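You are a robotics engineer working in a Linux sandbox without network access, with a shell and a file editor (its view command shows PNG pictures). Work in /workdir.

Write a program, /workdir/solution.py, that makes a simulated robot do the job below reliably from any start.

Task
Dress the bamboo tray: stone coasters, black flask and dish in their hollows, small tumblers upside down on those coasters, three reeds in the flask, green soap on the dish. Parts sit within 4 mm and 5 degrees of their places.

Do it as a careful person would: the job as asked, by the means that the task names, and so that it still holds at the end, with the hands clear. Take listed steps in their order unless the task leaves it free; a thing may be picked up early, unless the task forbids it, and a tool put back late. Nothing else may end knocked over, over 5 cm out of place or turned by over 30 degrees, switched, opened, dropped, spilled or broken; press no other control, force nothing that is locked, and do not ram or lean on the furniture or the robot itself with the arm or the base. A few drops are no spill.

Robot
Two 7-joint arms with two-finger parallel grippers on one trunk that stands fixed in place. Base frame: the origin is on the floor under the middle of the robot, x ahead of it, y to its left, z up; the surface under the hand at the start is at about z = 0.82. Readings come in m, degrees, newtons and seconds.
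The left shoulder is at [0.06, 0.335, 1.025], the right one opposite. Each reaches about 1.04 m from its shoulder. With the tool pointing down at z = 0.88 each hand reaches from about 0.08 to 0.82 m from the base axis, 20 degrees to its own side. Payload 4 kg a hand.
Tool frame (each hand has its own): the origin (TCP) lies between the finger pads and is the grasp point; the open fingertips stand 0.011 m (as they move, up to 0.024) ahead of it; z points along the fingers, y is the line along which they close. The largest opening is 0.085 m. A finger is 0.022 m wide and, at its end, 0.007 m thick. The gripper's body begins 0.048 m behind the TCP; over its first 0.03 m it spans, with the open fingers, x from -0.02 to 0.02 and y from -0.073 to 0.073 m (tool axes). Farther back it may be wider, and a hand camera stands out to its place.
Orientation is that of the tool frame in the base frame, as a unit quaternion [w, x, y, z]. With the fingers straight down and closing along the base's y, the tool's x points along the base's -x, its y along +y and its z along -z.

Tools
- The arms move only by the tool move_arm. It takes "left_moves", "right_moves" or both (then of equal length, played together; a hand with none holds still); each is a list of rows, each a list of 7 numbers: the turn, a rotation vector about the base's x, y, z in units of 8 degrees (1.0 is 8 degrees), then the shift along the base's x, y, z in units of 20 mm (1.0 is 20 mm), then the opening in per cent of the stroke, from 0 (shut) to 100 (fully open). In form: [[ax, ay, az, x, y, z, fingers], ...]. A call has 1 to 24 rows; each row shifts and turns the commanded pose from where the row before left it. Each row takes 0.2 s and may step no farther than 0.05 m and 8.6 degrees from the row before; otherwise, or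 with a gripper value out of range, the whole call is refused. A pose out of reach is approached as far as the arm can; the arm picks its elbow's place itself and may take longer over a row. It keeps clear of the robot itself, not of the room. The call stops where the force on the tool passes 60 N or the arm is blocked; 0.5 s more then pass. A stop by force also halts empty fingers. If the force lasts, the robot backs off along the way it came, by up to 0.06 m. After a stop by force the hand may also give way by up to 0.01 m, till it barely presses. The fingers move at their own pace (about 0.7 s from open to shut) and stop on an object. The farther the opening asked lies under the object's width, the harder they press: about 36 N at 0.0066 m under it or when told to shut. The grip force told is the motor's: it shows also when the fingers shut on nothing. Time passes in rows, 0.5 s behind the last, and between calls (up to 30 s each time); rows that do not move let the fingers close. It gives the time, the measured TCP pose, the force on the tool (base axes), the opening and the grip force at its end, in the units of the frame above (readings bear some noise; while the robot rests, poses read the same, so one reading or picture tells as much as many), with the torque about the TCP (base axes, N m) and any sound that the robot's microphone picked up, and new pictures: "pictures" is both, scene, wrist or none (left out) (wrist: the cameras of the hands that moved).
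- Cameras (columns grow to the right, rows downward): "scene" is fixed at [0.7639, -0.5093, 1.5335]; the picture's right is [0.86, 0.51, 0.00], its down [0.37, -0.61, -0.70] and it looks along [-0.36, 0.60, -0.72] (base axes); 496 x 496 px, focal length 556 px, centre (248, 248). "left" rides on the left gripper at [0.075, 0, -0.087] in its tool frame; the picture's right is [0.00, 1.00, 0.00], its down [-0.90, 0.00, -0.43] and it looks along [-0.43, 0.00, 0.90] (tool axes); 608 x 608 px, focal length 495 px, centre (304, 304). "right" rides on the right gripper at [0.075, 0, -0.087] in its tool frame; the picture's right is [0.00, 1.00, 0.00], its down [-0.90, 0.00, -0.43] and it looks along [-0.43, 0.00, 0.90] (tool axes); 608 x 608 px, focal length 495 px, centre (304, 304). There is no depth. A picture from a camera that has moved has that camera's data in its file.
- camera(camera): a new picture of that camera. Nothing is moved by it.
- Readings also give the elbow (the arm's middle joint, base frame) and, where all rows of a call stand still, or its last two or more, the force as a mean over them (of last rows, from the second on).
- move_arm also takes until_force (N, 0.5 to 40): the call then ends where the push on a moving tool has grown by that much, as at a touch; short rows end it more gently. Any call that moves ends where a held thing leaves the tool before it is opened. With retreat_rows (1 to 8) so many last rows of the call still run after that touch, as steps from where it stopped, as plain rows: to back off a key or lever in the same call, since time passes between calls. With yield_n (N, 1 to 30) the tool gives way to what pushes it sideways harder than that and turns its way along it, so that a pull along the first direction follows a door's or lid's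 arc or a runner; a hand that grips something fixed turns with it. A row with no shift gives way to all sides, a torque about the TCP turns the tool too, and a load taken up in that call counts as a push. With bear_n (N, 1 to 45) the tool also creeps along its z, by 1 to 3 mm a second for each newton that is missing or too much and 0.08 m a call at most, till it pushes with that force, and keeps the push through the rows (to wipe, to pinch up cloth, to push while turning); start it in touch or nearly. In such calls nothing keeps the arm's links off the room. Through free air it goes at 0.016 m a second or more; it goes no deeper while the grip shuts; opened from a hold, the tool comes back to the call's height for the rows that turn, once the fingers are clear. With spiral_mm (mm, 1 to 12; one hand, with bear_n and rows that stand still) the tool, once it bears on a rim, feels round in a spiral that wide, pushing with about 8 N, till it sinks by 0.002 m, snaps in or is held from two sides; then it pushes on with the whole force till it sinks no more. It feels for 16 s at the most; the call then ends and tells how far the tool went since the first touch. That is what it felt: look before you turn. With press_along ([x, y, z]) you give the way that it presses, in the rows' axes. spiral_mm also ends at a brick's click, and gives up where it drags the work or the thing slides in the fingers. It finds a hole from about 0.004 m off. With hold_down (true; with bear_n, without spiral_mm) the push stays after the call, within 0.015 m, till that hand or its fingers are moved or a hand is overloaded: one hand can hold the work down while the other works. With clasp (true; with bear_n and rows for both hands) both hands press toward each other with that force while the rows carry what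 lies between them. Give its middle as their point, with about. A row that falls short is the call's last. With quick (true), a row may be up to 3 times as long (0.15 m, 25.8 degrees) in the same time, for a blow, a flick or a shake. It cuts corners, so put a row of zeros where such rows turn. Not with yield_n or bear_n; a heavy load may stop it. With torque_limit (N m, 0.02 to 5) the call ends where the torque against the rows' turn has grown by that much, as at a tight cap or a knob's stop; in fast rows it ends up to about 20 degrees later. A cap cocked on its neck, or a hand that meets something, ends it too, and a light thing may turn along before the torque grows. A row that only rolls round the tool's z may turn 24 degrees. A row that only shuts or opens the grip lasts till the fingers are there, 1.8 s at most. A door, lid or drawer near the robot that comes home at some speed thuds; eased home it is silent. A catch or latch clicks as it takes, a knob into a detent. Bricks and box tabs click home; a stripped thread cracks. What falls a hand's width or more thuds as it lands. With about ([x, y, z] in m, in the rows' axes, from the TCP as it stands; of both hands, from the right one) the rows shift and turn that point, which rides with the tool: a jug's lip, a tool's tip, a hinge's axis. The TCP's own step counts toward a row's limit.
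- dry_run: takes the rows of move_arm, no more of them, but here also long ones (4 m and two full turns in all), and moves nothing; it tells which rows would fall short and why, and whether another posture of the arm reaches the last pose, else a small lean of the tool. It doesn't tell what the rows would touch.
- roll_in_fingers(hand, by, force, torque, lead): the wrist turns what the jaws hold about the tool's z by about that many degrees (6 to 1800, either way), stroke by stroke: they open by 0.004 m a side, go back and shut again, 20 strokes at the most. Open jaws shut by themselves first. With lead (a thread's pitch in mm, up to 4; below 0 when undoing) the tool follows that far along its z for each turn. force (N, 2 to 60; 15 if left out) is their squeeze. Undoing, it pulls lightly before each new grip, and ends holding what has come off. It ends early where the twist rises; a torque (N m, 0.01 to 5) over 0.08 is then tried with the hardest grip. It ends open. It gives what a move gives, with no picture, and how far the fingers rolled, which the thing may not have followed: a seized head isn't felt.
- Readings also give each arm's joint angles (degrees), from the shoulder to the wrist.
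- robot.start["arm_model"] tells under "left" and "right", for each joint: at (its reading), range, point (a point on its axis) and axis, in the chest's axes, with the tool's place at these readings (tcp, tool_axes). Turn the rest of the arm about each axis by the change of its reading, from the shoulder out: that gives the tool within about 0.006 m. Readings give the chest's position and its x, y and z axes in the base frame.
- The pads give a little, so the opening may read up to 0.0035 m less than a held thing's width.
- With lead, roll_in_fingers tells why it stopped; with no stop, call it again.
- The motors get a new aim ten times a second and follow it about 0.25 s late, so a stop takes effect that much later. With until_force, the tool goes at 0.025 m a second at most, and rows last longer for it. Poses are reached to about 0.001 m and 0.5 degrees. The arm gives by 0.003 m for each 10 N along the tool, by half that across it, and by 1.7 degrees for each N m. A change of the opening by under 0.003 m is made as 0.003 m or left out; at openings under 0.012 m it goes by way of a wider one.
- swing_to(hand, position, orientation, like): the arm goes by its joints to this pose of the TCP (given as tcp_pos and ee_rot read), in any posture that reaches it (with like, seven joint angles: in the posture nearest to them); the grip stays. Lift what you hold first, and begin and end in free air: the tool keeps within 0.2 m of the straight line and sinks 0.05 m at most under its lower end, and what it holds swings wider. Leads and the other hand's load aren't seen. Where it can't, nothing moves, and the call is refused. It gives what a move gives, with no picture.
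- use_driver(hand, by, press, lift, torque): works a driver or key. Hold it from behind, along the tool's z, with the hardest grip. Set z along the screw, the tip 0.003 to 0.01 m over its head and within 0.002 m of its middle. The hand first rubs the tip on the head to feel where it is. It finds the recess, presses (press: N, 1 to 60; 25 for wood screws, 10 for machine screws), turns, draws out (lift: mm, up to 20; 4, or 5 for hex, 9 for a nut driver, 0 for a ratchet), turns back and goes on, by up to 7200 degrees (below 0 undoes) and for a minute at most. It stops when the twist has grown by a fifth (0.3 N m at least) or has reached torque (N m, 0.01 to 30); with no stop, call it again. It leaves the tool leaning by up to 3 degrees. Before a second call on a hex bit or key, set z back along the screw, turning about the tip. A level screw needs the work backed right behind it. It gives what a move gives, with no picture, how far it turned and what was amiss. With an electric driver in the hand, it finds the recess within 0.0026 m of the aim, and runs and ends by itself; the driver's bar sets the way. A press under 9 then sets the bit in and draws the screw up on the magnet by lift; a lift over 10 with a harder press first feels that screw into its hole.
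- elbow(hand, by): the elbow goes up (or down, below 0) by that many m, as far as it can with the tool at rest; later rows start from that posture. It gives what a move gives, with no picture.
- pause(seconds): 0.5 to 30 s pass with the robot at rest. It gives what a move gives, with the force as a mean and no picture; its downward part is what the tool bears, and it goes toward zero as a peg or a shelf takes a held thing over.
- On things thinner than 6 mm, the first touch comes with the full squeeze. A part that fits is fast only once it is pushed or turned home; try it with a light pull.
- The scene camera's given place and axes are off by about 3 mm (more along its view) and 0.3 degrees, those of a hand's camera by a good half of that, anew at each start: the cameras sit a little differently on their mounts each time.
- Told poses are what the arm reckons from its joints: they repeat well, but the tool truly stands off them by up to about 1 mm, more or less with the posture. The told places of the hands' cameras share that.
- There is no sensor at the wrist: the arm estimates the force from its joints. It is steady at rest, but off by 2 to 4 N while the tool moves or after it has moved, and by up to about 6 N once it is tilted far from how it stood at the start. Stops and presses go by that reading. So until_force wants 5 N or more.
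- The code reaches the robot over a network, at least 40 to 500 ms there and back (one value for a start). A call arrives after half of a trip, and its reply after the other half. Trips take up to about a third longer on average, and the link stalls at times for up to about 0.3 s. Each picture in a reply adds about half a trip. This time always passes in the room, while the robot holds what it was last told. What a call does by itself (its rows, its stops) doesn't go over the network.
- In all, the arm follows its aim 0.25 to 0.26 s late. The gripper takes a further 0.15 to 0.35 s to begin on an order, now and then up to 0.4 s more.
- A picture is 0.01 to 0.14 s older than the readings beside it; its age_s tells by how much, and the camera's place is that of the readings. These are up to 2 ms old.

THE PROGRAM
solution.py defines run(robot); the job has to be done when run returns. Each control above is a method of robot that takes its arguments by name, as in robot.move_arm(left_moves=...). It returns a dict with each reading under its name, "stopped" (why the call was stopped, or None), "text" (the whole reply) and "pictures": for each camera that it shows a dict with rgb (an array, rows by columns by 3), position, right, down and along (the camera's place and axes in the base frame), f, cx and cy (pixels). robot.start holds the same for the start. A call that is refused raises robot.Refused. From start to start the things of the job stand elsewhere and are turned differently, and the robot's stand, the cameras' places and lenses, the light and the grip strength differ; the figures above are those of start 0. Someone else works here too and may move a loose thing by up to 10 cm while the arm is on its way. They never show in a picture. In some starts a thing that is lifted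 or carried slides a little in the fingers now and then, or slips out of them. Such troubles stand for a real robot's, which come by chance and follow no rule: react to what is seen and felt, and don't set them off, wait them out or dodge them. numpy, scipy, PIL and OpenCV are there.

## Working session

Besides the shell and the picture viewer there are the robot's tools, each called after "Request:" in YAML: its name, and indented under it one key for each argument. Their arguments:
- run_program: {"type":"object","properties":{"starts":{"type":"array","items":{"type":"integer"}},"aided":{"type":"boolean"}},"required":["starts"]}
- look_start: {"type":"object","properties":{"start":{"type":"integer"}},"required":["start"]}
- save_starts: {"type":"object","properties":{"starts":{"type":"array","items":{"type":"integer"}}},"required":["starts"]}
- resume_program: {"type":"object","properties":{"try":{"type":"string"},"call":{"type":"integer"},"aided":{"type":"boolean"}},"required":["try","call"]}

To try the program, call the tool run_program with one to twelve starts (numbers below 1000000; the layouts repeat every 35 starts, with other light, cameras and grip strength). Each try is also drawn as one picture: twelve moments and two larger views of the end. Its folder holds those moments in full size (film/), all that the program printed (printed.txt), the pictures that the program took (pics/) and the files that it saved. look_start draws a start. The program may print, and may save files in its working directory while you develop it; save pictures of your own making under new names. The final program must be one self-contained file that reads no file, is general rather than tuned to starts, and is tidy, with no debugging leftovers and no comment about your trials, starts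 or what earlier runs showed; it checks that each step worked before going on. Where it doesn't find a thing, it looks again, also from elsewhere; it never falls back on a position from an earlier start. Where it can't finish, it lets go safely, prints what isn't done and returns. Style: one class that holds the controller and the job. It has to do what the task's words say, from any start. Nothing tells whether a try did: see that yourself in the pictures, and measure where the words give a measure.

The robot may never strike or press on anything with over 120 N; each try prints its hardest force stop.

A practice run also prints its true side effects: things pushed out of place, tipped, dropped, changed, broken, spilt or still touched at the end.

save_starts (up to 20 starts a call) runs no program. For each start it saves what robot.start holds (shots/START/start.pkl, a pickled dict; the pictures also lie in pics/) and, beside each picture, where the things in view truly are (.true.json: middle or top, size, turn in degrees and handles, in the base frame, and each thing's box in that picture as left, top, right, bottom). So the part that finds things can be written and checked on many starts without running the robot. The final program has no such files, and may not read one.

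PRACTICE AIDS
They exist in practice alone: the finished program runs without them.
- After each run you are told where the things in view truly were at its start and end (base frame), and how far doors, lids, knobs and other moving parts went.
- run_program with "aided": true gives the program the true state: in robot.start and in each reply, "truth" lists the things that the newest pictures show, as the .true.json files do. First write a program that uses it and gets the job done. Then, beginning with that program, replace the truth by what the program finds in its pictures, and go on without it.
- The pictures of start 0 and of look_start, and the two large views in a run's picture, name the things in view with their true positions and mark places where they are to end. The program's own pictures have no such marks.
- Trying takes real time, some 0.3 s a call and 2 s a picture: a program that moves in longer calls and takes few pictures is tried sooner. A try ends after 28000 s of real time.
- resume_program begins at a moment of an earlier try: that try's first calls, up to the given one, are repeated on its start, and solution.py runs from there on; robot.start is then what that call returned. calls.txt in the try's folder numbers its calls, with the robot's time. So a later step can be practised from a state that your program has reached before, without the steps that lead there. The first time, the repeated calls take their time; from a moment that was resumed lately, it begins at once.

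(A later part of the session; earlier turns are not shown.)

```bash
cd /workdir; cat dev/p4_job.py; cat dev/tail.py; cat dev/mk.sh
```

```text
    # ------------------------------------------------------------ finding things

    def add(self, kind, pose=None, base=None):
        self.things.append(Record(number=len(self.things), kind=kind, shape=SHAPES[kind], base=base, seat=None,
                                  pose=np.eye(4) if pose is None else pose, is_known=pose is not None, is_flat=True))
        return self.things[-1]

    def scan(self):
        """Pictures of the whole counter, taken with both hands."""
        views = []
        for hand, side in SIDES.items():
            for x, y in ((0.44, 0.39), (0.44, 0.13), (0.6, 0.13), (0.6, 0.39)):
                if self.travel(hand, pointing((x, side * y, 1.16), 0, 28)):
                    views.append(self.look(hand))
            self.park(hand)
        return views

    def survey(self):
        """Finds everything on the counter."""
        views = [self.view(hand) for hand in SIDES]
        for hand, side in SIDES.items():
            self.swing(hand, pointing((0.44, side * 0.39, 1.16), 0, 28))
        views += self.scan()
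        for hand in SIDES:
            self.calibrate(hand, [view for view in views if view.hand == hand])
        for kind in ("tray", "stand", "coaster", "coaster", "flask", "dish", "soap", "tumbler", "tumbler"):
            self.search(self.add(kind), views, (0.3, -0.65), (0.95, 0.65))
        tray, stand = self.things[:2]
        for x in STAND_HOLES:
            self.add("reed", stand.pose @ frame((x, 0, 0.034 - STAND_DEPTH)), stand)
        x, y = tray.pose[:2, 3]
        self.unseen_zones = [solid(frame((x + 0.5 + behind, y, COUNTER)), (0.5, 2, height))
                             for behind, height in ((0.06, 0.08), (0.125, 0.2), (0.2, 1))]

    def search(self, thing, views, low, high):
        """Looks for a thing in the views, between two corners of the counter; tells whether it was found.

        One that has been handled may lie on its side or on the tray.
        """
        thing.is_known, tray, found = False, self.things[0], []
        guesses = [] if thing.is_flat or thing.seat is None else [(self.seat_pose(thing.seat), 0.05)]
        rests = thing.shape.rests[:1] if thing.is_flat else thing.shape.rests[thing.kind == "reed":]
        for rest, level in product(rests, (0,) if thing.is_flat else (0, 0.014)):
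            stance, half = self.stance(thing, rest)
            rest = frame((COUNTER + level + half[2]) * UP - stance[:3, 3]) @ rest
            for guess in self.sightings(thing, rest, views, low, high, 12 if thing.is_flat else 6):
                if not level or distance(self.body(tray), self.body(thing, guess).pose[:3, 3]) < half[2] + 0.005:
                    guesses.append((guess, 0.08 * (rest[2, 2] > 0.9 and thing.kind != "tumbler")))
        for guess, favour in guesses:
            middle = self.body(thing, guess).pose[:3, 3]
            gap = min((distance(self.body(other), middle) for other in self.known()), default=1)
            lean = 6 * (not thing.is_flat and gap < thing.shape.half.max())
            if gap > 0:
                pose, support = self.fit(thing, views, (2, 2, lean / 2, lean, lean, 2), frame(middle), guess)
                if support > thing.shape.proof - 0.06 and self.has_tint(thing, pose, views):
                    found.append((support + favour, pose))
        if found:
            thing.is_known = True
            self.relocate(thing, max(found, key=lambda sighting: sighting[0])[1])
        return thing.is_known

    def track(self, thing, views):
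        """Measures a thing afresh, and what it stands on; tells whether it is about where it was."""
        if thing.base is not None:
            self.track(thing.base, views)
        if thing.kind == "reed" and thing.base is not None:
            mouth = thing.base.pose[2, 3] + 2 * thing.base.shape.half[2] - thing.pose[2, 3]
            pose, support = self.fit(thing, views, (0.2, 0.2, 2, 1.2, 1.2, 0), frame(carried(thing.pose, mouth * UP)))
        else:
            lean = 0 if thing.is_flat else 2
            pose, support = self.fit(thing, views, (2.5, 2.5, 1 + lean / 2, lean, lean, 2),
                                     frame(self.body(thing).pose[:3, 3]))
        if support > thing.shape.proof:
            self.relocate(thing, pose)
        return support > thing.shape.proof

    def look_down(self, point, height, aside=0.0):
        """A list with the picture of a point that the handier arm takes from above, or an empty one."""
        options = []
        for hand, heading in product(SIDES, (-60, -30, 0, 30, 60)):
            tool = frame(point) @ turn("z", heading) @ pointing((-0.3 * height, aside, height), 0, 28)
            cost = self.strain(hand, tool) + length(self.tools[hand][:3, 3] - point) + abs(heading) / 600
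            options.append((cost, hand, tool))
        _, hand, tool = min(options, key=lambda option: option[0])
        self.openings[hand] = STROKE
        return [self.look(hand)] if self.park(self.other(hand)) and self.travel(hand, tool) else []

    def inspect(self, thing):
        """Takes a close look at a thing; tells whether it is there."""
        middle = self.body(thing).pose[:3, 3]
        views = self.look_down(middle, max(CRUISE + 0.06 - middle[2], 0.14))
        return bool(views) and self.track(thing, views)

    def find_again(self, thing):
        """Looks for a thing that has left its place: near by, then all over the counter."""
        thing.is_known, thing.base = False, None
        last = np.r_[thing.pose[:2, 3], COUNTER]
        views = self.look_down(last, 0.28, 0.05) + self.look_down(last, 0.28, -0.05)
        for low, high in ((last[:2] - 0.2, last[:2] + 0.2), ((0.3, -0.65), (0.95, 0.65))):
            if views and self.search(thing, views, low, high):
                if thing.seat is not None and self.misfit(thing) < 3:
                    thing.base = thing.seat.base
                if self.inspect(thing):
                    return True
            thing.is_known, thing.base = False, None
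            if high[0] < 0.95 or low[1] > -0.65:
                views = self.scan()
        return False

    def check_grip(self, hand, view):
        """Measures how the thing sits in a hand."""
        grip = self.grips[hand]
        pose, support = self.fit(grip.thing, [view], (2.5, 0.5, 2.5, 0.6, 4, 0.6), view.tool @ frame(grip.pivot))
        if support > grip.thing.shape.proof - 0.1:
            grip.pose, grip.thing.pose = inverse(view.tool) @ pose, pose

    def misfit(self, thing):
        """How far a thing is from its seat; under 1 if it sits well."""
        shape, seat = thing.shape, self.seat_pose(thing.seat)
        offset = (self.body(thing).pose - self.body(thing, seat).pose)[:3, 3]
        yaw = 0 if shape.is_round else 90 - abs(90 - angle(thing.pose[:3, 0], seat[:3, 0]))
        return max(length(offset[:2]) / 0.0028, abs(offset[2]) / (0.0028 + thing.seat.slack / 3),
                   angle(thing.pose[:3, 2], seat[:3, 2]) / 3.5, yaw / 3.5)

    # ------------------------------------------------------------ handling things

    def pick(self, hand, grasp):
        """Takes a thing and lifts it; tells whether it is in the hand."""
        thing = grasp.thing
        stance, half = self.stance(thing, thing.pose)
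        planned, top = stance[:3, 3], stance[2, 3] + half[2]
        low = top + 0.008 - carried(thing.pose @ inverse(grasp.pose), PAD + (0, 0, fingertip(grasp.width)))[:, 2].min()
        self.openings[hand] = min(grasp.width + TAKE_GAP, STROKE)
        if not self.park(self.other(hand)):
            return False
        high = low + max(CRUISE - top, 0.03)
        for step, rise in ((self.travel, high), (self.move, low)):
            if not step(hand, raised(thing.pose @ inverse(grasp.pose), rise)):
                return False
            thing.is_known = self.track(thing, [self.look(hand)])
            if not thing.is_known or length(self.body(thing).pose[:3, 3] - planned) > 0.008:
                self.move(hand, raised(self.tools[hand], high - rise))
                return False
        tool = thing.pose @ inverse(grasp.pose)
        if self.move(hand, raised(tool, low)) and self.feel(hand, tool, 0.004):
            self.close(hand, grasp)
        if hand in self.grips:
            thing.base, thing.is_flat = None, False
        self.move(hand, raised(self.tools[hand], self.cruise(thing, thing.pose)), pace=0.015)
        return self.still_holds(hand)

    def close(self, hand, grasp):
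        """Shuts a hand on a thing, and opens it again if it finds something else or nothing."""
        self.set_fingers(hand, grasp.width - SQUEEZE)
        if self.is_gripping(hand, grasp.width):
            self.grips[hand] = Record(**vars(grasp))
        else:
            self.set_fingers(hand, min(grasp.width + TAKE_GAP, STROKE))

    def release(self, hand):
        self.set_fingers(hand, min(self.grips.pop(hand).width + PUT_GAP, STROKE))

    def still_holds(self, hand):
        """Whether a hand has its thing. One that has slipped out counts as lost."""
        if hand in self.grips and not self.is_gripping(hand, self.grips[hand].width):
            thing = self.grips.pop(hand).thing
            thing.is_known = self.holder(thing) is not None
        return hand in self.grips

    def pass_over(self, giver, plan):
        """Turns the thing on its side and gives it to the other hand; tells whether that one has it."""
        taker, thing, regrasp = self.other(giver), plan.grasp.thing, plan.regrasp
        if not self.travel(giver, plan.meeting):
            return False
        self.check_grip(giver, self.look(giver))
        self.openings[taker] = min(regrasp.width + TAKE_GAP + 0.006, STROKE)
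        outward = (thing.pose @ inverse(self.seat_pose(plan.seat)))[:3, 2]

        def before(gap):
            return frame(gap * outward) @ thing.pose @ inverse(regrasp.pose)

        for step, gap in ((self.travel, 0.09), (self.move, 0.035)):
            if not (step(taker, before(gap)) and self.still_holds(giver)):
                break
            view = self.look(taker)
            view.blockers += self.hand_solids(giver)
            pose, support = self.fit(thing, [view], (2, 2, 2, 1.5, 1.5, 1.5), frame(self.body(thing).pose[:3, 3]))
            if support > thing.shape.proof:
                self.grips[giver].pose, thing.pose = inverse(self.tools[giver]) @ pose, pose
        else:
            if self.move(taker, before(0.035)) and self.feel(taker, before(0), 0.004):
                self.close(taker, regrasp)
        leaver, way = (giver, -outward) if taker in self.grips else (taker, outward)
        if leaver == giver:
            self.release(giver)
        self.move(leaver, frame(0.08 * way) @ self.tools[leaver])
        return self.park(leaver) and self.still_holds(taker)

    def put(self, hand, seat):
        """Sets the thing in a hand on a seat and lets go; tells whether it did."""
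        grip = self.grips[hand]
        thing, spin, views = grip.thing, self.put_costs(hand, [grip], seat)[1][0], []

        def above(rise):
            return self.seat_pose(seat, spin, rise) @ inverse(grip.pose)

        def measure():
            views.append(self.look(hand))
            self.check_grip(hand, views[-1])
            if seat.base is not None:
                self.track(seat.base, views[-3:] if thing.kind == "reed" else views[-1:])
            return self.still_holds(hand)

        high, low = self.cruise(thing, self.seat_pose(seat)), seat.depth + 0.008
        if thing.kind == "reed" and self.travel(hand, frame((-0.04, 0, 0)) @ above(high)):
            measure()
        if not (self.still_holds(hand) and self.travel(hand, above(high)) and measure()):
            return False
        for _ in range(3):
            if not (self.move(hand, above(low)) and measure() and self.move(hand, above(low))):
                return False
            self.feel(hand, above(seat.slack - 0.003))
            if not self.still_holds(hand):
                return False
            if thing.pose[2, 3] - self.seat_pose(seat)[2, 3] < max(seat.depth - 0.012, 0.005):
                break
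        self.release(hand)
        thing.pose, thing.base = self.seat_pose(seat, spin), seat.base
        self.move(hand, raised(self.tools[hand], max(high - seat.depth, 0.07)), pace=0.015)
        thing.is_known = self.track(thing, [self.look(hand)])
        return True

    # ------------------------------------------------------------ the job

    def settle(self, thing):
        """Brings a thing to its seat, whatever has become of it; tells whether it sits there."""
        for _ in range(6):
            if not (thing.is_known or self.find_again(thing)):
                return False
            if self.misfit(thing) < 1:
                return True
            plan = self.plan(thing, thing.seat)
            if plan is None:
                return False
            if self.pick(plan.hand, plan.grasp) and (plan.regrasp is None or self.pass_over(plan.hand, plan)):
                self.put(self.holder(thing), plan.seat)
            if any([self.still_holds(hand) for hand in SIDES]):
                raise RuntimeError("stuck")
        return False

    def fill(self, kind, base, pose, depth=0.0, slack=0.0):
        """Brings the nearest spare thing of a kind to a seat on a base; gives that thing, or None."""
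        spare = [thing for thing in self.things if thing.kind == kind and thing.seat is None]
        if base is not None:
            seat = Record(base=base, pose=frame(2 * base.shape.half[2] * UP) @ pose, depth=depth, slack=slack)
            seat.pose = seat.pose @ frame(-depth * UP)
            thing = min(spare, key=lambda thing: length((thing.pose - self.seat_pose(seat))[:3, 3]))
            thing.seat = seat
            if self.settle(thing):
                return thing
        print(f"Not done: a {kind} is not in its place.")
        return None

    def dress(self):
        self.survey()
        tray = self.things[0]
        coasters = [self.fill("coaster", tray, frame((x, 0, 0)), TRAY_DEPTH) for x in COASTER_HOLLOWS]
        flask = self.fill("flask", tray, frame((FLASK_HOLLOW, 0, 0)), TRAY_DEPTH)
        dish = self.fill("dish", tray, frame((DISH_HOLLOW, 0, 0)), TRAY_DEPTH)
        for coaster in coasters:
            self.fill("tumbler", coaster, frame(0.078 * UP) @ turn("x", 180))
        for x, lean in FLASK_HOLES:
            self.fill("reed", flask, frame((x, 0, 0)) @ turn("y", lean), FLASK_DEPTH, 0.0)
        self.fill("soap", dish, np.eye(4), DISH_DEPTH)
        for hand in SIDES:
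            self.park(hand)


def run(robot):
    TrayDresser(robot).dress()


# ================================================================ development logging
import pickle, time, traceback
NAMES = {'tray': 'bamboo tray', 'stand': 'reed stand', 'coaster': 'stone coaster', 'flask': 'scent flask',
         'dish': 'small dish', 'soap': 'soap cake', 'tumbler': 'small tumbler', 'reed': 'thick reed'}
np.set_printoptions(precision=1, suppress=True, linewidth=220)


class Spy:
    def __init__(self, robot, say):
        self.robot, self.start, self.Refused, self.calls, self.say = robot, robot.start, robot.Refused, [], say
        self.keep('start', {}, robot.start)

    def keep(self, name, args, reply):
        slim = dict(reply)
        slim['pictures'] = {c: {k: v for k, v in p.items() if k != 'rgb'} for c, p in (reply.get('pictures') or {}).items()}
        self.calls.append((name, args, slim))

    def __getattr__(self, name):
        def call(**args):
            reply = getattr(self.robot, name)(**args)
            self.keep(name, args, reply)
            if 'left the tool' in (reply.get('stopped') or ''):
                self.say('   SLIP', [reply[h + '_tcp_pos'] for h in SIDES if h + '_moves' in args])
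            elif reply.get('stopped') and 'changed by as much' in reply['stopped']:
                pass
            elif reply.get('stopped'):
                self.say('   STOP', reply['stopped'][:110], [reply[h + '_force'] for h in SIDES if h + '_moves' in args])
            for line in reply['text'].split('\n'):
                if any(w in line.lower() for w in ('sound', 'thud', 'short', 'heard')) and 'stopped' not in line:
                    self.say('   TEXT', line[:200])
            return reply
        return call


class Logged(TrayDresser):
    fits = []

    def say(self, *a):
        print('%3d %5.1f' % (len(self.robot.calls) - 1, self.readings['time']), *a, file=self.out, flush=True)

    def truth(self, thing, pose):
        c = self.body(thing, pose).pose[:3, 3]
        T = [t for t in self.readings.get('truth') or [] if t['name'] == NAMES[thing.kind] and 'centre' in t]
        if not T:
            return ''
        t = min(T, key=lambda t: length(c - t['centre']))
        return 'E%s T%s' % ((c - t['centre']) * 1000, t.get('tilt'))

    def fit(self, thing, views, spread, anchor=None, guess=None):
        pose, support = super().fit(thing, views, spread, anchor, guess)
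        start = thing.pose if guess is None else guess
        if guess is None and (thing.kind != 'tray' or support < .6 or length((pose - start)[:3, 3]) > .003):
            A = frame(start[:3, 3]) if anchor is None else anchor
            d = twist_between(np.eye(4), inverse(A) @ pose @ inverse(start) @ A)
            self.say('   fit', thing.kind + '*' * bool(self.holder(thing)), '%.2f' % support, d[:3] * 1000, np.degrees(d[3:]),
                     'tilt %.1f' % angle(pose[:3, 2], UP), self.truth(thing, pose))
        self.fits.append(dict(kind=thing.kind, name=thing.number, views=[(v.call, v.hand, v.pose, v.blockers) for v in views], spread=spread, anchor=anchor,
                              start=start, pose=pose, support=support, guess=guess is not None, held=self.holder(thing), call=len(self.robot.calls) - 1))
        return pose, support

    def view(self, hand):
        v = super().view(hand)
        v.call = len(self.robot.calls) - 1
        return v

    def move(self, hand, *poses, **o):
        ok = super().move(hand, *poses, **o)
        miss = twist_between(poses[-1], self.tools[hand])
        q = np.array(self.readings[hand + '_joint angles'])
        if 'until_force' in o:
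            self.say('   feel', ok, miss[:3] * 1000, 'F', self.readings[hand + '_force'])
        elif not ok or length(miss[:3]) > 0.002:
            self.say('   move', hand, ok, 'miss', miss[:3] * 1000, np.degrees(miss[3:]), 'q', q, 'model', self.posture(hand, poses[-1])[:7])
        return ok

    def set_fingers(self, hand, opening):
        super().set_fingers(hand, opening)
        r = self.readings
        self.say('   fingers', hand, '%.1f ->' % (opening * 1000), r[hand + '_gripper_width'], r[hand + '_finger_force'], r[hand + '_force'])


def traced(name):
    def method(self, *a, **k):
        def short(x):
            if isinstance(x, Record):
                return getattr(x, 'kind', None) or getattr(getattr(x, 'thing', None), 'kind', '')
            return x if isinstance(x, (str, bool, type(None))) else ''
        if name not in ('plan', 'route', 'search'):
            self.say(name, *[short(x) for x in a])
        result = getattr(TrayDresser, name)(self, *a, **k)
        if name == 'plan' and result:
            g = result.grasp; t = g.thing.pose @ inverse(g.pose)
            self.say('plan', a[0].kind, result.hand, 'cost %.1f' % result.cost, 'w %.0f' % (g.width * 1000), 'at', g.thing.pose[:3, 3] * 1000,
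                     'az %.0f lean %.0f' % (np.degrees(np.arctan2(t[1, 0], t[0, 0])), np.degrees(np.arctan2(t[2, 0], -t[2, 2]))), 'pass' * bool(result.regrasp))
        elif name == 'search':
            self.say('search', a[0].kind, result, a[0].pose[:3, 3] * 1000, 'tilt %.0f' % angle(a[0].pose[:3, 2], UP), self.truth(a[0], a[0].pose))
        elif result is None and name in ('plan', 'route') or result is False:
            self.say(name, '->', result)
        return result
    setattr(Logged, name, method)


for _name in ('plan', 'route', 'search', 'pick', 'put', 'pass_over', 'find_again', 'settle'):
    traced(_name)


def run(robot):
    d = Logged(Spy(robot, lambda *a: d.say(*a)))
    d.out, d.fits = open('dev.log', 'w'), []
    try:
        d.dress()
        d.say('END')
    except Exception:
        d.say(traceback.format_exc())
        print(traceback.format_exc()[-300:])
    pickle.dump(dict(calls=d.robot.calls, fits=[{k: ([(c, h, p, [vars(b) for b in B]) for c, h, p, B in v] if k == 'views' else v)
                                                 for k, v in f.items()} for f in d.fits], mounts=d.mounts), open('log.pkl', 'wb'))
cd /workdir/dev
cat p1_head.py p2_vision.py p3_motion.py p4_job.py > final.py
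if [ "$1" = final ]; then cp final.py ../solution.py; else cat final.py tail.py > ../solution.py; fi
python -c "import ast;ast.parse(open('/workdir/solution.py').read())"
```

```bash
cd /workdir; cat runs/010_start0/dev.log | cut -c1-170
```

```text
 20  47.1 search tray True [632.6  66.9 820. ] tilt 0 E[-0.4  0.9 -0. ] T0
 20  47.1 search stand True [ 517.4 -115.4  820. ] tilt 0 
 20  47.1 search coaster True [437. 253. 820.] tilt 0 E[1.  2.  0.5] T0
 20  47.1 search coaster True [515.2 135.7 820. ] tilt 0 E[0.2 1.7 0.5] T0
 20  47.1 search flask True [503.1  24.1 820. ] tilt 0 E[ 0.1  1.1 -0. ] T0
 20  47.1 search dish True [422.5 -82.1 820. ] tilt 0 E[0.5 0.9 0.5] T0
 20  47.1 search soap True [ 500.1 -257.9  820. ] tilt 0 E[1.1 1.1 0.5] T0
 20  47.1 search tumbler True [393.7  47.1 820. ] tilt 0 E[-0.3  1.1 -0. ] T0
 20  47.1 search tumbler True [558.7 299.1 820. ] tilt 0 E[0.7 1.1 0. ] T0
 20  47.1 settle coaster
 20  47.1 plan coaster left cost 0.1 w 64 at [515.2 135.7 820. ] az -75 lean 18 
 20  47.1 pick left coaster
 22  78.6    fit coaster 0.95 [-0.1 -1.6  0. ] [ 0. -0.  0.] tilt 0.0 E[0.2 0.1 0.5] T0
 24  81.0    fit coaster 0.89 [ 0.   0.  -0.1] [ 0. -0. -0.] tilt 0.0 E[0.2 0.1 0.5] T0
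 26  83.9    feel True [0.1 0.4 0.3] F [0.5, 0.2, 1.0]
 27  86.1    fingers left 52.0 -> 0.0636 35.8 [1.1, -1.1, 1.6]
 28  88.4 put left 
 30  91.3    fit coaster* 0.72 [ 0.6 -0.   0.6] [0.1 1.2 0. ] tilt 1.3 E[ 0.2 -0.3  0.5] T0
 32  93.9    fit coaster* 0.77 [ 0.  -0.   0.9] [ 0.3 -2.2  0.1] tilt 2.3 E[ 0.2 -0.7 -1.1] T1
 34  98.2    feel False [ 0.5 -0.1  2.3] F [0.8, 0.5, 1.2]
 35 100.3    fingers left 72.0 -> 0.0724 0.1 [1.2, 1.0, 1.1]
 37 103.2    fit coaster 0.91 [ 1.7 -1.5  6.1] [1.2 0.5 0. ] tilt 1.3 E[ 1.2 -2.2  6.5] T0
 37 103.2 plan coaster left cost 0.0 w 64 at [636.2 189.9 837. ] az 29 lean 18 
 37 103.2 pick left coaster
 39 108.0    fit coaster 0.89 [0.8 2.4 0.7] [-0.3  0.4  0. ] tilt 1.3 E[1.4 1.  7.2] T0
 41 110.5    fit coaster 0.83 [-0.1  0.2 -4.2] [-2.7  1.3 -0.1] tilt 2.9 E[1.6 0.9 2.9] T0
 43 113.4    feel True [-0.1  0.5  0.1] F [-0.5, 0.7, 0.8]
 44 115.7    fingers left 52.0 -> 0.0629 34.3 [-0.7, 0.0, 0.9]
 45 117.7 put left 
 47 121.8    fit coaster* 0.82 [-2.8 -0.1  1.6] [0.3 3.9 0.1] tilt 4.3 E[-0.1 -0.1 -0.1] T3
 49 124.4    fit coaster* 0.77 [-0.   0.   0.4] [ 0.3 -0.6  0. ] tilt 0.9 E[ 0.3 -0.6  0.1] T1
 51 128.6    feel True [ 0.8 -0.   3. ] F [0.3, -0.3, 1.9]
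 52 131.1    fingers left 72.0 -> 0.072 0.0 [0.0, -0.7, -1.5]
 53 133.1    move left True miss [ 0.   0.  -2.5] [0. 0. 0.] q [ -7.2  38.4 -28.5  77.9  11.1  55.2  26.9] model [ -9.4  35.1  -0.   78.2 -11.1  55.7  42.3]
 54 133.9    fit coaster 0.78 [-0.   0.2 -0.9] [-0.2  0.  -0.1] tilt 0.2 E[-0.3 -0.5 -0.4] T0
 54 133.9 settle coaster
 54 133.9 plan coaster right cost 0.1 w 64 at [437. 253. 820.] az 45 lean 18 
 54 133.9 pick right coaster
 58 148.6    fit coaster 0.96 [-0.8 -1.  -0.4] [-0.   0.  -0.1] tilt 0.0 E[0.2 1.  0.1] T0
 60 151.2    fit coaster 0.79 [ 0.1 -0.2 -0.4] [ 0.  -0.  -0.2] tilt 0.0 E[ 0.2  0.8 -0.3] T0
 62 154.1    feel True [-0.1 -0.5 -0. ] F [-0.3, 1.1, 1.8]
 63 156.3    fingers right 52.0 -> 0.0636 36.3 [-0.9, 2.1, 1.4]
 64 158.6 put right 
 66 162.3    fit coaster* 0.75 [-0.6 -0.4  0.9] [-0.5  1.3 -0.1] tilt 1.4 E[-0.5  1.  -1.3] T0
 68 165.0    fit coaster* 0.73 [ 0.1  0.1 -0.5] [-0.5  1.8 -0.1] tilt 2.2 E[-0.5  0.9 -1.1] T1
 70 169.2    feel True [-0.5  0.1  3.9] F [-2.9, -1.2, 4.4]
 71 171.7    fingers right 72.0 -> 0.0724 0.2 [-0.8, 0.3, 0.1]
 72 173.7    move right False miss [ 0.9 -0.1 -4.1] [-0.1  0.3  0.3] q [ 22.6  58.  -43.6  44.7  36.9  72.1  -7.5] model [36.5 52.3  0.  45.   3.  67.8 -8.3]
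 73 174.6    fit coaster 0.80 [1.8 1.9 5.1] [-0.7  0.6  0.2] tilt 0.9 E[1.4 1.9 5. ] T0
 73 174.6 plan coaster right cost 0.1 w 64 at [635.3 109.9 835.5] az 45 lean 24 
 73 174.6 pick right coaster
 75 177.5    fit coaster 0.90 [-0.5 -0.2  2.1] [ 0.2 -0.7  0.1] tilt 0.5 E[0.7 1.9 7.5] T0
 77 180.0    fit coaster 0.93 [-0.1 -0.1 -4. ] [-0.2 -0.4  0.1] tilt 0.8 E[0.5 1.7 2.9] T0
 79 182.9    feel True [-0.4 -0.2 -0.9] F [-0.2, 0.0, 2.1]
 80 185.0    fingers right 52.0 -> 0.0631 34.3 [0.5, 0.4, 2.6]
 81 187.0 put right 
 83 189.2    fit coaster* 0.89 [-1.9  0.2  2. ] [0.3 0.  0.1] tilt 0.0 E[-0.   1.4 -1. ] T0
 85 191.7    fit coaster* 0.78 [ 0.1  0.  -0.2] [-0.1  0.8 -0.1] tilt 0.8 E[ 0.2  1.2 -0.8] T0
 87 195.9    feel True [0.3 0.5 3.4] F [-2.4, 0.0, 3.4]
 88 198.3    fingers right 72.0 -> 0.072 0.0 [-2.1, 0.4, -0.2]
 89 200.4    move right True miss [-0.5 -0.1 -2.9] [ 0.3  0.2 -0. ] q [ 17.8  51.2 -42.4  62.6  38.6  53.3 -14.1] model [36.6 45.   0.  62.4  3.5 48.4 -9.3]
 90 201.2    fit coaster 0.91 [1.2 1.3 6.9] [-0.6  0.  -0. ] tilt 0.6 E[1.5 2.8 6.9] T0
 90 201.2 plan coaster right cost 0.1 w 64 at [634.5 109.8 837.4] az 45 lean 25 
 90 201.2 pick right coaster
 92 204.0    fit coaster 0.94 [0.1 0.3 0.6] [ 0.3 -0.2  0. ] tilt 0.3 E[1.6 2.6 7.4] T0
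 94 206.6    fit coaster 0.90 [-0.  -0.1 -4. ] [-1.8 -0.4  0.1] tilt 2.1 E[1.6 2.8 3.4] T0
 96 209.5    feel True [ 0.1  0.2 -0.3] F [-1.0, 0.8, 0.8]
 97 211.9    fingers right 52.0 -> 0.0528 1.3 [-2.3, 3.0, 4.2]
 98 214.6    fingers right 80.0 -> 0.0804 0.0 [-1.1, 0.8, -0.9]
 99 216.7    move right False miss [ 0.5 -2.3 -3.4] [-0.2  0.3 -0. ] q [ 19.3  50.8 -41.   61.8  39.1  54.3 -13.7] model [37.5 44.8  0.  62.1  1.5 48.5 -8.4]
 99 216.7 pick -> False
 99 216.7 plan coaster right cost 0.1 w 64 at [634.7 109.6 833.9] az 45 lean 17 
 99 216.7 pick right coaster
101 219.2    fit coaster 0.79 [0.4 0.1 3.3] [ 2.  -0.5  0.1] tilt 1.2 E[0.1 2.9 6.8] T0
103 221.8    fit coaster 0.81 [ 0.1 -0.  -1.7] [ 0.8 -4.4  0.1] tilt 5.6 E[-0.1  2.7  5.1] T0
105 224.7    feel True [ 0.2  0.3 -0.5] F [0.2, 0.3, 0.7]
106 226.9    fingers right 52.0 -> 0.0528 1.0 [-2.8, 2.8, 2.6]
107 229.0    fingers right 80.0 -> 0.0799 0.1 [-1.1, 2.0, 0.4]
108 231.1 pick -> False
108 231.1 plan coaster right cost 0.1 w 64 at [637.4 108.8 835.6] az 46 lean 23 
108 231.1 pick right coaster
110 233.6    fit coaster 0.84 [-0.6  0.1  3.8] [1.4 0.4 0.2] tilt 5.6 E[-0.3  3.2  9.2] T0
112 236.1    fit coaster 0.84 [ 0.2 -0.1 -2.9] [-1.4 -1.7 -0.1] tilt 6.9 E[-0.2  3.2  6.1] T0
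114 239.1    feel True [ 0.2  0.2 -0.5] F [-1.8, 0.3, 1.1]
115 241.3    fingers right 52.0 -> 0.0524 1.5 [-1.8, 4.0, 1.4]
116 243.6    fingers right 80.0 -> 0.0804 0.0 [-1.4, 0.0, 1.3]
117 245.6 pick -> False
117 245.6 plan coaster right cost 0.1 w 64 at [638.5 108.2 836.6] az 46 lean 23 
117 245.6 pick right coaster
119 248.2    fit coaster 0.85 [-0.3  0.1  3.3] [1.8 1.1 0.3] tilt 6.3 E[-0.2  3.7  9.4] T0
121 250.9    fit coaster 0.85 [ 0.3 -0.1 -3.1] [-1.3 -1.1 -0.2] tilt 7.0 E[-0.1  3.7  6.2] T0
123 253.8    feel True [ 0.5  0.6 -0.1] F [-3.0, -0.4, 1.7]
124 256.1    fingers right 52.0 -> 0.0528 2.2 [-2.4, 1.1, 2.3]
125 258.3    fingers right 80.0 -> 0.0797 0.0 [-0.7, 1.3, 1.3]
126 260.4 pick -> False
126 260.4 settle -> False
126 260.4 settle flask
126 260.4 plan flask right cost 0.0 w 54 at [503.1  24.1 820. ] az 21 lean 18 
126 260.4 pick right flask
128 263.8    fit flask 0.78 [0.2 0.1 0.8] [ 0.  -0.   0.2] tilt 0.0 E[0.3 1.2 0.8] T0
130 265.9    fit flask 0.70 [-0.2 -0.3 -0.6] [-0.   0.  -0.1] tilt 0.0 E[0.1 0.9 0.2] T0
132 269.9    feel True [ 0.2 -0.3 -0.5] F [-0.4, 0.9, 2.4]
133 272.2    fingers right 42.0 -> 0.054 35.8 [0.3, 1.7, 0.9]
134 274.5 put right 
136 277.4    fit flask* 0.61 [ 0.4 -0.  -0.2] [ 0.1  0.3 -0.1] tilt 0.4 E[ 0.4  0.5 -0. ] T1
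138 279.9    fit flask* 0.59 [ 0.2  0.  -0.2] [-0.2 -0.  -0.1] tilt 0.3 E[ 0.9  1.  -0.2] T0
140 284.1    feel False [ 0.1 -0.2  4.6] F [-1.5, 1.3, 1.2]
141 286.1    fingers right 62.0 -> 0.0616 0.0 [-1.1, 0.6, 2.2]
143 289.0    fit flask 0.78 [ 1.1 -0.8  1.2] [-0.5 -1.9 -0.1] tilt 2.0 E[1.7 0.9 0.3] T0
143 289.0 settle dish
143 289.0 plan dish right cost 3.3 w 76 at [422.5 -82.1 820. ] az 99 lean 10 
143 289.0 pick right dish
145 295.1    fit dish 0.69 [ 0.   0.5 -0.5] [ 0.   0.  -0.1] tilt 0.0 E[0.5 1.5 0. ] T0
147 297.7    fit dish 0.64 [-0.3  0.   0.3] [ 0.   0.  -0.1] tilt 0.0 E[0.2 1.5 0.4] T0
149 300.8    feel True [-0.2  0.  -0.3] F [-0.4, 1.1, 1.4]
150 303.0    fingers right 64.0 -> 0.076 36.2 [-0.4, 1.0, 1.4]
151 305.3 put right 
153 311.1    fit dish* 0.58 [ 0.2 -0.7 -0.8] [-0.2  2.4 -0.6] tilt 2.6 E[0.1 1.1 0.2] T1
155 313.7    fit dish* 0.58 [0.  0.  0.1] [-0.1 -0.4 -0.1] tilt 0.1 E[-0.6  1.2  0.3] T2
157 317.4    feel False [ 0.3 -0.2  6. ] F [-1.8, 2.3, 3.0]
158 319.4    fingers right 84.0 -> 0.084 0.1 [-1.5, 2.1, 2.8]
160 322.3    fit dish 0.69 [ 0.6 -0.4  3.3] [ 1.5 -0.3 -0.3] tilt 1.5 E[-0.6  1.5  2.7] T0
160 322.3 plan dish right cost 5.6 w 76 at [635.4 -62.3 833.2] az 89 lean 11 
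160 322.3 pick right dish
162 324.8    fit dish 0.80 [-0.   0.2  0.6] [ 0.7 -0.3  0.1] tilt 2.3 E[-0.6  1.5  3.4] T0
164 327.3    fit dish 0.56 [-0.  -0.3 -1.7] [-0.5 -0.4 -0. ] tilt 2.0 E[-0.3  1.3  1.8] T0
166 330.4    feel True [ 0.7 -0.4 -0.8] F [-1.7, 0.7, 1.7]
167 332.7    fingers right 64.0 -> 0.076 35.6 [-1.9, 0.8, 2.7]
168 334.8 put right 
170 336.9    fit dish* 0.63 [ 0.6 -0.6  0.6] [ 0.6 -0.7  0. ] tilt 1.0 E[-0.2  1.2  0.7] T2
172 339.4    fit dish* 0.49 [-0.  -0.1 -0.2] [ 0.1  0.9 -0.1] tilt 1.0 E[0.2 1.8 0.3] T1
174 343.4    feel False [-0.3  0.4  5.6] F [-1.8, 0.8, 1.9]
175 345.4    fingers right 84.0 -> 0.084 0.1 [-1.6, 0.8, 1.8]
177 348.3    fit dish 0.81 [0.2 0.6 3.5] [ 1.5  0.2 -0.1] tilt 1.6 E[0.3 1.2 2.8] T0
177 348.3 plan dish right cost 5.6 w 76 at [635.3 -61.6 833.3] az 89 lean 12 
177 348.3 pick right dish
179 350.7    fit dish 0.84 [0.  0.  0.3] [ 0.6  0.1 -0.1] tilt 2.1 E[0.3 1.1 3.2] T0
181 353.3    fit dish 0.57 [ 0.8 -0.5 -2.5] [ 0.   1.4 -0.4] tilt 2.7 E[1.  0.9 0.7] T0
183 356.4    feel True [-0.2 -0.6 -0.2] F [-1.1, 0.5, 2.1]
184 358.5    fingers right 64.0 -> 0.0764 36.0 [-1.2, -0.3, 0.3]
185 360.5 put right 
187 362.8    fit dish* 0.56 [1.1 0.  3.6] [ 0.1 -0.7 -0.2] tilt 0.8 E[ 0.4  1.4 -0.8] T1
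189 365.3    fit dish* 0.52 [ 0.3  0.6 -1.1] [0.2 2.  0.2] tilt 1.8 E[1.2 1.2 0.6] T1
191 369.2    feel False [0.3 0.5 5.9] F [-1.3, 0.1, 1.8]
192 371.2    fingers right 84.0 -> 0.084 0.0 [-0.4, 0.0, 1.4]
194 374.1    fit dish 0.72 [-0.2 -0.9  2. ] [1.  0.6 0.1] tilt 1.2 E[0.7 0.9 1.3] T0
194 374.1 settle tumbler
194 374.1 plan tumbler left cost 0.6 w 56 at [558.7 299.1 820. ] az 30 lean 18 pass
194 374.1 pick left tumbler
198 386.7    fit tumbler 0.54 [-0.8 -0.3  0.5] [-0.   0.  -0.1] tilt 0.0 E[-0.1  0.7  0.5] T0
200 388.7    fit tumbler 0.52 [ 0.  -0.3 -0.1] [-0.   0.   0.1] tilt 0.0 E[-0.   0.5  0.4] T0
202 392.4    feel True [ 0.3 -0.6  0.2] F [-1.2, 0.8, -0.1]
203 394.4    fingers left 43.6 -> 0.0545 34.2 [0.6, 1.3, -0.4]
204 396.7 pass_over left 
206 401.2    fit tumbler* 0.46 [-0.8 -0.1  0.8] [-0.1 -0.3 -0. ] tilt 90.3 E[-0.2 -0.6 -0.3] T91
208 406.7    fit tumbler* 0.62 [ 1.4  3.5 -0. ] [-0.4 -0.   0.4] tilt 90.7 E[ 1.1  2.1 -0.2] T91
210 409.0    fit tumbler* 0.57 [-0.3  0.9  0.2] [ 0.  -0.1  0. ] tilt 90.7 E[ 0.8  3.1 -0.1] T91
212 412.9    feel True [-0.9  0.1  0.8] F [-1.2, 3.1, 2.3]
213 415.1    fingers right 43.6 -> 0.0512 35.2 [-1.1, 2.0, 1.7]
214 417.6    fingers left 63.6 -> 0.0636 0.0 [4.7, -0.1, 1.3]
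216 424.0 put right 
218 428.6    fit tumbler* 0.48 [ 0.7 -0.1  1.3] [ 0.  -1.2  0. ] tilt 178.4 E[-0.4  1.1 -3.4] T179
218 428.6    fit coaster 0.00 [-0.  0.  0.] [0. 0. 0.] tilt 0.2 E[ 0.9  1.1 -1.7] T0
220 431.1    fit tumbler* 0.51 [ 0.   0.  -0.3] [-0.   0.3 -0. ] tilt 179.7 E[ 0.6  0.3 -2.7] T179
220 431.1    fit coaster 0.97 [1.2 1.  0.1] [-0.  0. -0.] tilt 0.3 E[ 2.4  2.2 -1.2] T0
222 434.9    feel True [ 0.4 -0.   1.4] F [-1.9, 1.7, 2.9]
223 436.9    fingers right 63.6 -> 0.0636 0.1 [-3.0, 0.5, 1.2]
225 439.8    fit coaster 0.00 [-2.2 -1.9 -0.2] [ 0.  -0.1 -0. ] tilt 0.2 E[-0.1  0.2 -1.4] T0
225 439.8    fit tumbler 0.62 [ 0.8  0.8 -0.4] [-0.2  0.2 -0. ] tilt 179.5 E[-0.1  1.1 -2.1] T180
225 439.8 settle reed
225 439.8 plan reed left cost 0.1 w 6 at [520.2 -83.5 826. ] az -95 lean 18 
225 439.8 pick left reed
227 447.8    move right True miss [2.  0.5 1.2] [ 0.3 -0.2 -0.2] q [-19.2   9.4  34.4  76.2 -16.4  79.2  32.9] model [-45.9   8.4  -0.   76.2   8.8  77.4 -26.5]
230 455.6    fit stand 0.80 [-0.2 -1.7 -0.6] [-0.   0.  -0.6] tilt 0.0 E[ 0.1 -0.1 -0.6] T0
230 455.6    fit reed 0.67 [-0.2  0.  -0.1] [-1.6 -1.7 -0. ] tilt 2.3 E[ 0.5 -0.7 -0.8] T2
232 457.9    fit stand 0.80 [-0.2  0.2 -0.5] [-0.   0.   0.2] tilt 0.0 E[-0.1  0.1 -1.1] T0
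232 457.9    fit reed 0.80 [-0.1  0.  -0.4] [-0.   0.2 -0. ] tilt 2.2 E[ 0.1 -0.5 -1.7] T2
234 461.4    feel True [-0.1  0.   0.3] F [-0.2, -0.6, -0.7]
235 463.6    fingers left -6.0 -> 0.006 34.1 [-0.8, -0.8, -0.4]
236 465.9 put left 
238 470.1    fit reed* 0.82 [-0.7  0.1  0.3] [0.2 0.1 0.1] tilt 1.9 E[-0.8 -0.2 -2.4] T2
238 470.1    fit flask 0.85 [-0.2 -0.7  1.5] [ 0.1  0.  -0.1] tilt 1.9 E[1.7 0.6 2.3] T0
240 473.2    fit reed* 0.83 [-0.3  0.1  0.4] [0.1 0.1 0. ] tilt 2.0 E[-0.1  0.1 -2.7] T2
240 473.2    fit flask 0.82 [-0.6  0.3 -0.3] [ 0.5  1.2 -0. ] tilt 0.7 E[1.1 1.  1.9] T0
242 475.5    fit reed* 0.81 [-0.3  0.   0.4] [0. 0. 0.] tilt 0.9 E[-0.3  0.4 -2.9] T1
242 475.5    fit flask 0.79 [-0.   0.2 -0.1] [0.4 0.1 0. ] tilt 0.8 E[1.1 1.3 1.8] T0
246 489.2    feel False [ 0.4 -1.1  7.2] F [-1.3, -0.5, 9.2]
247 491.7    fingers left 14.0 -> 0.014 0.1 [-0.8, -0.3, -0.2]
248 493.6    move left False miss [-0.7 -0.2 -8.1] [0.1 0.7 0. ] q [ 14.8  40.  -39.1  51.4  32.9  79.3 -28.5] model [-31.3  35.5  -0.   51.    5.3  75.6 -15.5]
249 494.4    fit flask 0.75 [-2.2 -0.2  1. ] [-0.1  4.6 -0.4] tilt 4.1 E[-1.   1.2  2.8] T0
249 494.4    fit reed 0.36 [-0.  -0.   0.1] [ 1.7  0.6 -0. ] tilt 5.2 E[ 3.1 -0.9 -6.3] T0
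249 494.4 find_again reed
253 499.8 search reed True [689.3 245.1 824.6] tilt 93 E[  52.6  139.3 -111.3] T0
255 505.2    fit reed 0.23 [-2.6  0.3 -0.1] [-0.1 -0.1  1.9] tilt 93.2 E[  50.   139.6 -111.4] T0
264 523.7    move left True miss [ 1.1 -1.5  0.9] [ 0.5 -0.  -0.4] q [-175.7  -24.4  -94.1   74.3  -41.3   90.5   54. ] model [45.9  8.4  0.  76.2 -8.8 77.4 26.5]
273 541.4 search reed True [ 810.6 -502.3  823. ] tilt 90 E[ 299.1 -441.3  -88. ] T2
275 550.4    fit reed 0.08 [-3.8  1.1 -0.5] [ 0.1 -0.   2.2] tilt 90.1 E[ 295.2 -440.2  -88.5] T2
275 550.4 find_again -> False
275 550.4 settle -> False
275 550.4 settle reed
275 550.4 plan reed left cost 0.1 w 6 at [ 516.9 -116.9  824.9] az -95 lean 25 
275 550.4 pick left reed
278 561.8    move left True miss [-1.5  1.8  0.3] [0.2 0.5 0.4] q [-125.4  -44.9 -121.6   56.4  -61.9   93.2   84. ] model [-33.9  36.9  -0.   56.9 -22.6  74.9  65.4]
279 562.6    fit stand 0.76 [ 0.5 -0.5 -0.4] [-0.   0.  -0.8] tilt 0.0 E[ 0.5 -0.4 -1.5] T0
279 562.6    fit reed 0.79 [-0.1  0.  -0.1] [-1.6 -1.5 -0. ] tilt 2.2 E[-0.1 -1.8 -1.6] T2
281 564.9    fit stand 0.73 [ 0.5 -0.  -0.5] [-0.  -0.  -0.1] tilt 0.0 E[ 1.  -0.4 -2. ] T0
281 564.9    fit reed 0.78 [-0.1  0.  -0.4] [-0.2 -0.   0. ] tilt 2.4 E[ 0.2 -1.5 -2.6] T2
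283 568.4    feel True [ 0.3 -0.  -0.1] F [-0.3, 1.0, 0.6]
284 570.6    fingers left -6.0 -> 0.006 34.3 [-0.2, 1.1, 0.8]
285 572.9 put left 
287 576.7    fit reed* 0.72 [-0.2 -0.1  0.6] [ 0.1 -0.1  0.1] tilt 7.3 E[-0.3  0.5 -3.3] T7
287 576.7    fit flask 0.70 [-0.3 -0.5  0.7] [-0.5 -0.5  0.3] tilt 3.6 E[-1.1 -0.2  2.8] T0
289 579.9    fit reed* 0.72 [-0.7  0.1  0.2] [-0.   0.3 -0. ] tilt 6.5 E[-0.4 -0.4 -4.1] T6
289 579.9    fit flask 0.69 [ 2.4  0.4 -0.9] [ 0.4 -3.9  0.2] tilt 0.5 E[1.4 0.1 1.6] T0
291 582.1    fit reed* 0.76 [-0.3  0.   0.4] [0.  0.1 0. ] tilt 5.7 E[-0.7  0.3 -4.2] T6
291 582.1    fit flask 0.75 [ 0.1  0.1 -0.9] [-0.1 -0.1 -0.2] tilt 0.4 E[1.5 0.3 0.6] T0
294 594.6    feel False [-0.5  0.8  7.1] F [-0.3, -1.3, 1.1]
295 596.9    fingers left 14.0 -> 0.014 0.0 [-0.3, -0.6, 0.7]
297 599.6    fit flask 0.80 [0.3 0.1 0.7] [-0.3 -0.   0.5] tilt 0.4 E[ 0.8 -0.5  1.2] T0
297 599.6    fit reed 0.43 [-0.   0.   0.2] [-0.5  1.   0. ] tilt 4.9 E[ 0.4  1.8 -7.7] T7
297 599.6 settle reed
297 599.6 plan reed left cost 0.0 w 6 at [ 514.4 -149.2  824. ] az -51 lean 18 
297 599.6 pick left reed
299 603.4    fit stand 0.85 [ 0.1  1.1 -0.1] [-0.   0.  -0.2] tilt 0.0 E[ 0.1  0.7 -2.1] T0
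299 603.4    fit reed 0.75 [-0.1 -0.   0.5] [-1.4 -1.4  0. ] tilt 2.0 E[-0.  -0.8 -1.7] T2
301 605.8    fit stand 0.74 [-0.1 -0.7  0.5] [-0.   0.   0.4] tilt 0.0 E[ 0.   0.  -1.6] T0
301 605.8    fit reed 0.71 [-0.1 -0.  -0.5] [-0.2 -0.   0. ] tilt 2.2 E[-0.  -1.2 -1.6] T2
303 609.3    feel True [ 0.8 -0.  -0.6] F [-0.1, -0.7, 0.5]
304 611.5    fingers left -6.0 -> 0.006 34.0 [-0.5, -0.3, 0.1]
305 613.8 put left 
307 617.6    fit reed* 0.80 [-1.5  0.   0.5] [ 0.2 -0.4  0.1] tilt 4.9 E[-0.7 -0.4 -2.7] T5
307 617.6    fit flask 0.79 [-0.2 -0.1  1.3] [-1.4 -0.1 -0.3] tilt 1.6 E[ 0.4 -0.7  2.7] T0
309 620.8    fit reed* 0.83 [-0.3  0.1  0.4] [0.  0.1 0. ] tilt 6.9 E[-0.6 -0.3 -3.5] T7
309 620.8    fit flask 0.68 [ 0.8  1.1 -1.5] [ 1.7 -0.9  0.1] tilt 1.4 E[1.2 0.5 1.2] T0
311 623.0    fit reed* 0.81 [-0.2  0.   0.3] [0. 0. 0.] tilt 5.7 E[-0.8 -0.9 -4. ] T6
311 623.0    fit flask 0.71 [-0.6 -0.  -0.2] [0.  1.2 0.1] tilt 0.4 E[0.6 0.5 0.9] T0
315 636.9    feel False [0.4 2.7 6.3] F [0.0, -0.6, 2.3]
316 639.0    fingers left 14.0 -> 0.014 0.0 [0.2, -0.3, 0.7]
318 641.7    fit flask 0.75 [-2.2 -0.4  1.3] [-1.2  4.6 -0.5] tilt 4.5 E[-1.8  0.2  2. ] T0
318 641.7    fit reed 0.47 [-0.  0.  0.] [ 1.7 -0.5 -0. ] tilt 6.2 E[ 1.8 -1.5 -7.5] T6
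318 641.7 settle soap
318 641.7 plan soap right cost 0.3 w 42 at [ 500.1 -257.9  820. ] az 60 lean 18 
318 641.7 pick right soap
321 652.5    fit soap 0.77 [-0.2 -0.1 -0.7] [-0.  -0.   0.1] tilt 0.0 E[ 0.9  1.  -0.2] T0
323 654.9    fit soap 0.72 [-0.1 -0.9 -2.8] [-0.   0.  -0.2] tilt 0.0 E[ 0.8  0.1 -3. ] T0
325 658.0    feel True [-0.1 -0.2 -0.8] F [-1.6, 1.1, -0.4]
326 660.1    fingers right 30.0 -> 0.042 35.9 [-1.2, 1.7, 0.8]
327 662.3 put right 
329 665.7    fit soap* 0.80 [ 1.7 -0.  -2. ] [-0. -1. -0.] tilt 1.4 E[-0.1  0.3 -1. ] T1
329 665.7    fit dish 0.79 [ 0.1 -0.4  0.5] [-0.8  0.   0.1] tilt 0.7 E[1.2 0.5 1.9] T0
331 668.2    fit soap* 0.79 [ 0.2 -0.  -0.3] [-0.2 -0.2 -0.1] tilt 1.0 E[ 0.9  0.6 -1.3] T1
331 668.2    fit dish 0.76 [-0.   0.1 -2.7] [-0.3  0.7 -0.1] tilt 1.4 E[ 1.4  0.8 -0.4] T0
333 672.5    feel True [0.6 0.1 3.9] F [-3.3, -0.7, 7.0]
334 675.0    fingers right 50.0 -> 0.0504 0.0 [-1.2, -0.3, 0.9]
335 676.9    move right True miss [-0.4 -0.3 -3.3] [0.1 0.4 0. ] q [19.4 36.4 -7.  78.   2.6 47.8  3. ] model [24.2 36.1  0.  77.6  2.7 48.2 -6.1]
336 677.7    fit dish 0.82 [ 0.2 -0.1  1.7] [-0.7 -0.9  0.2] tilt 0.9 E[1.2 0.6 1. ] T0
336 677.7    fit soap 0.85 [ 0.6  0.1 -0.3] [ 0.8 -0.5 -0. ] tilt 0.1 E[ 0.9  0.9 -0.3] T0
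338 684.9 END
```

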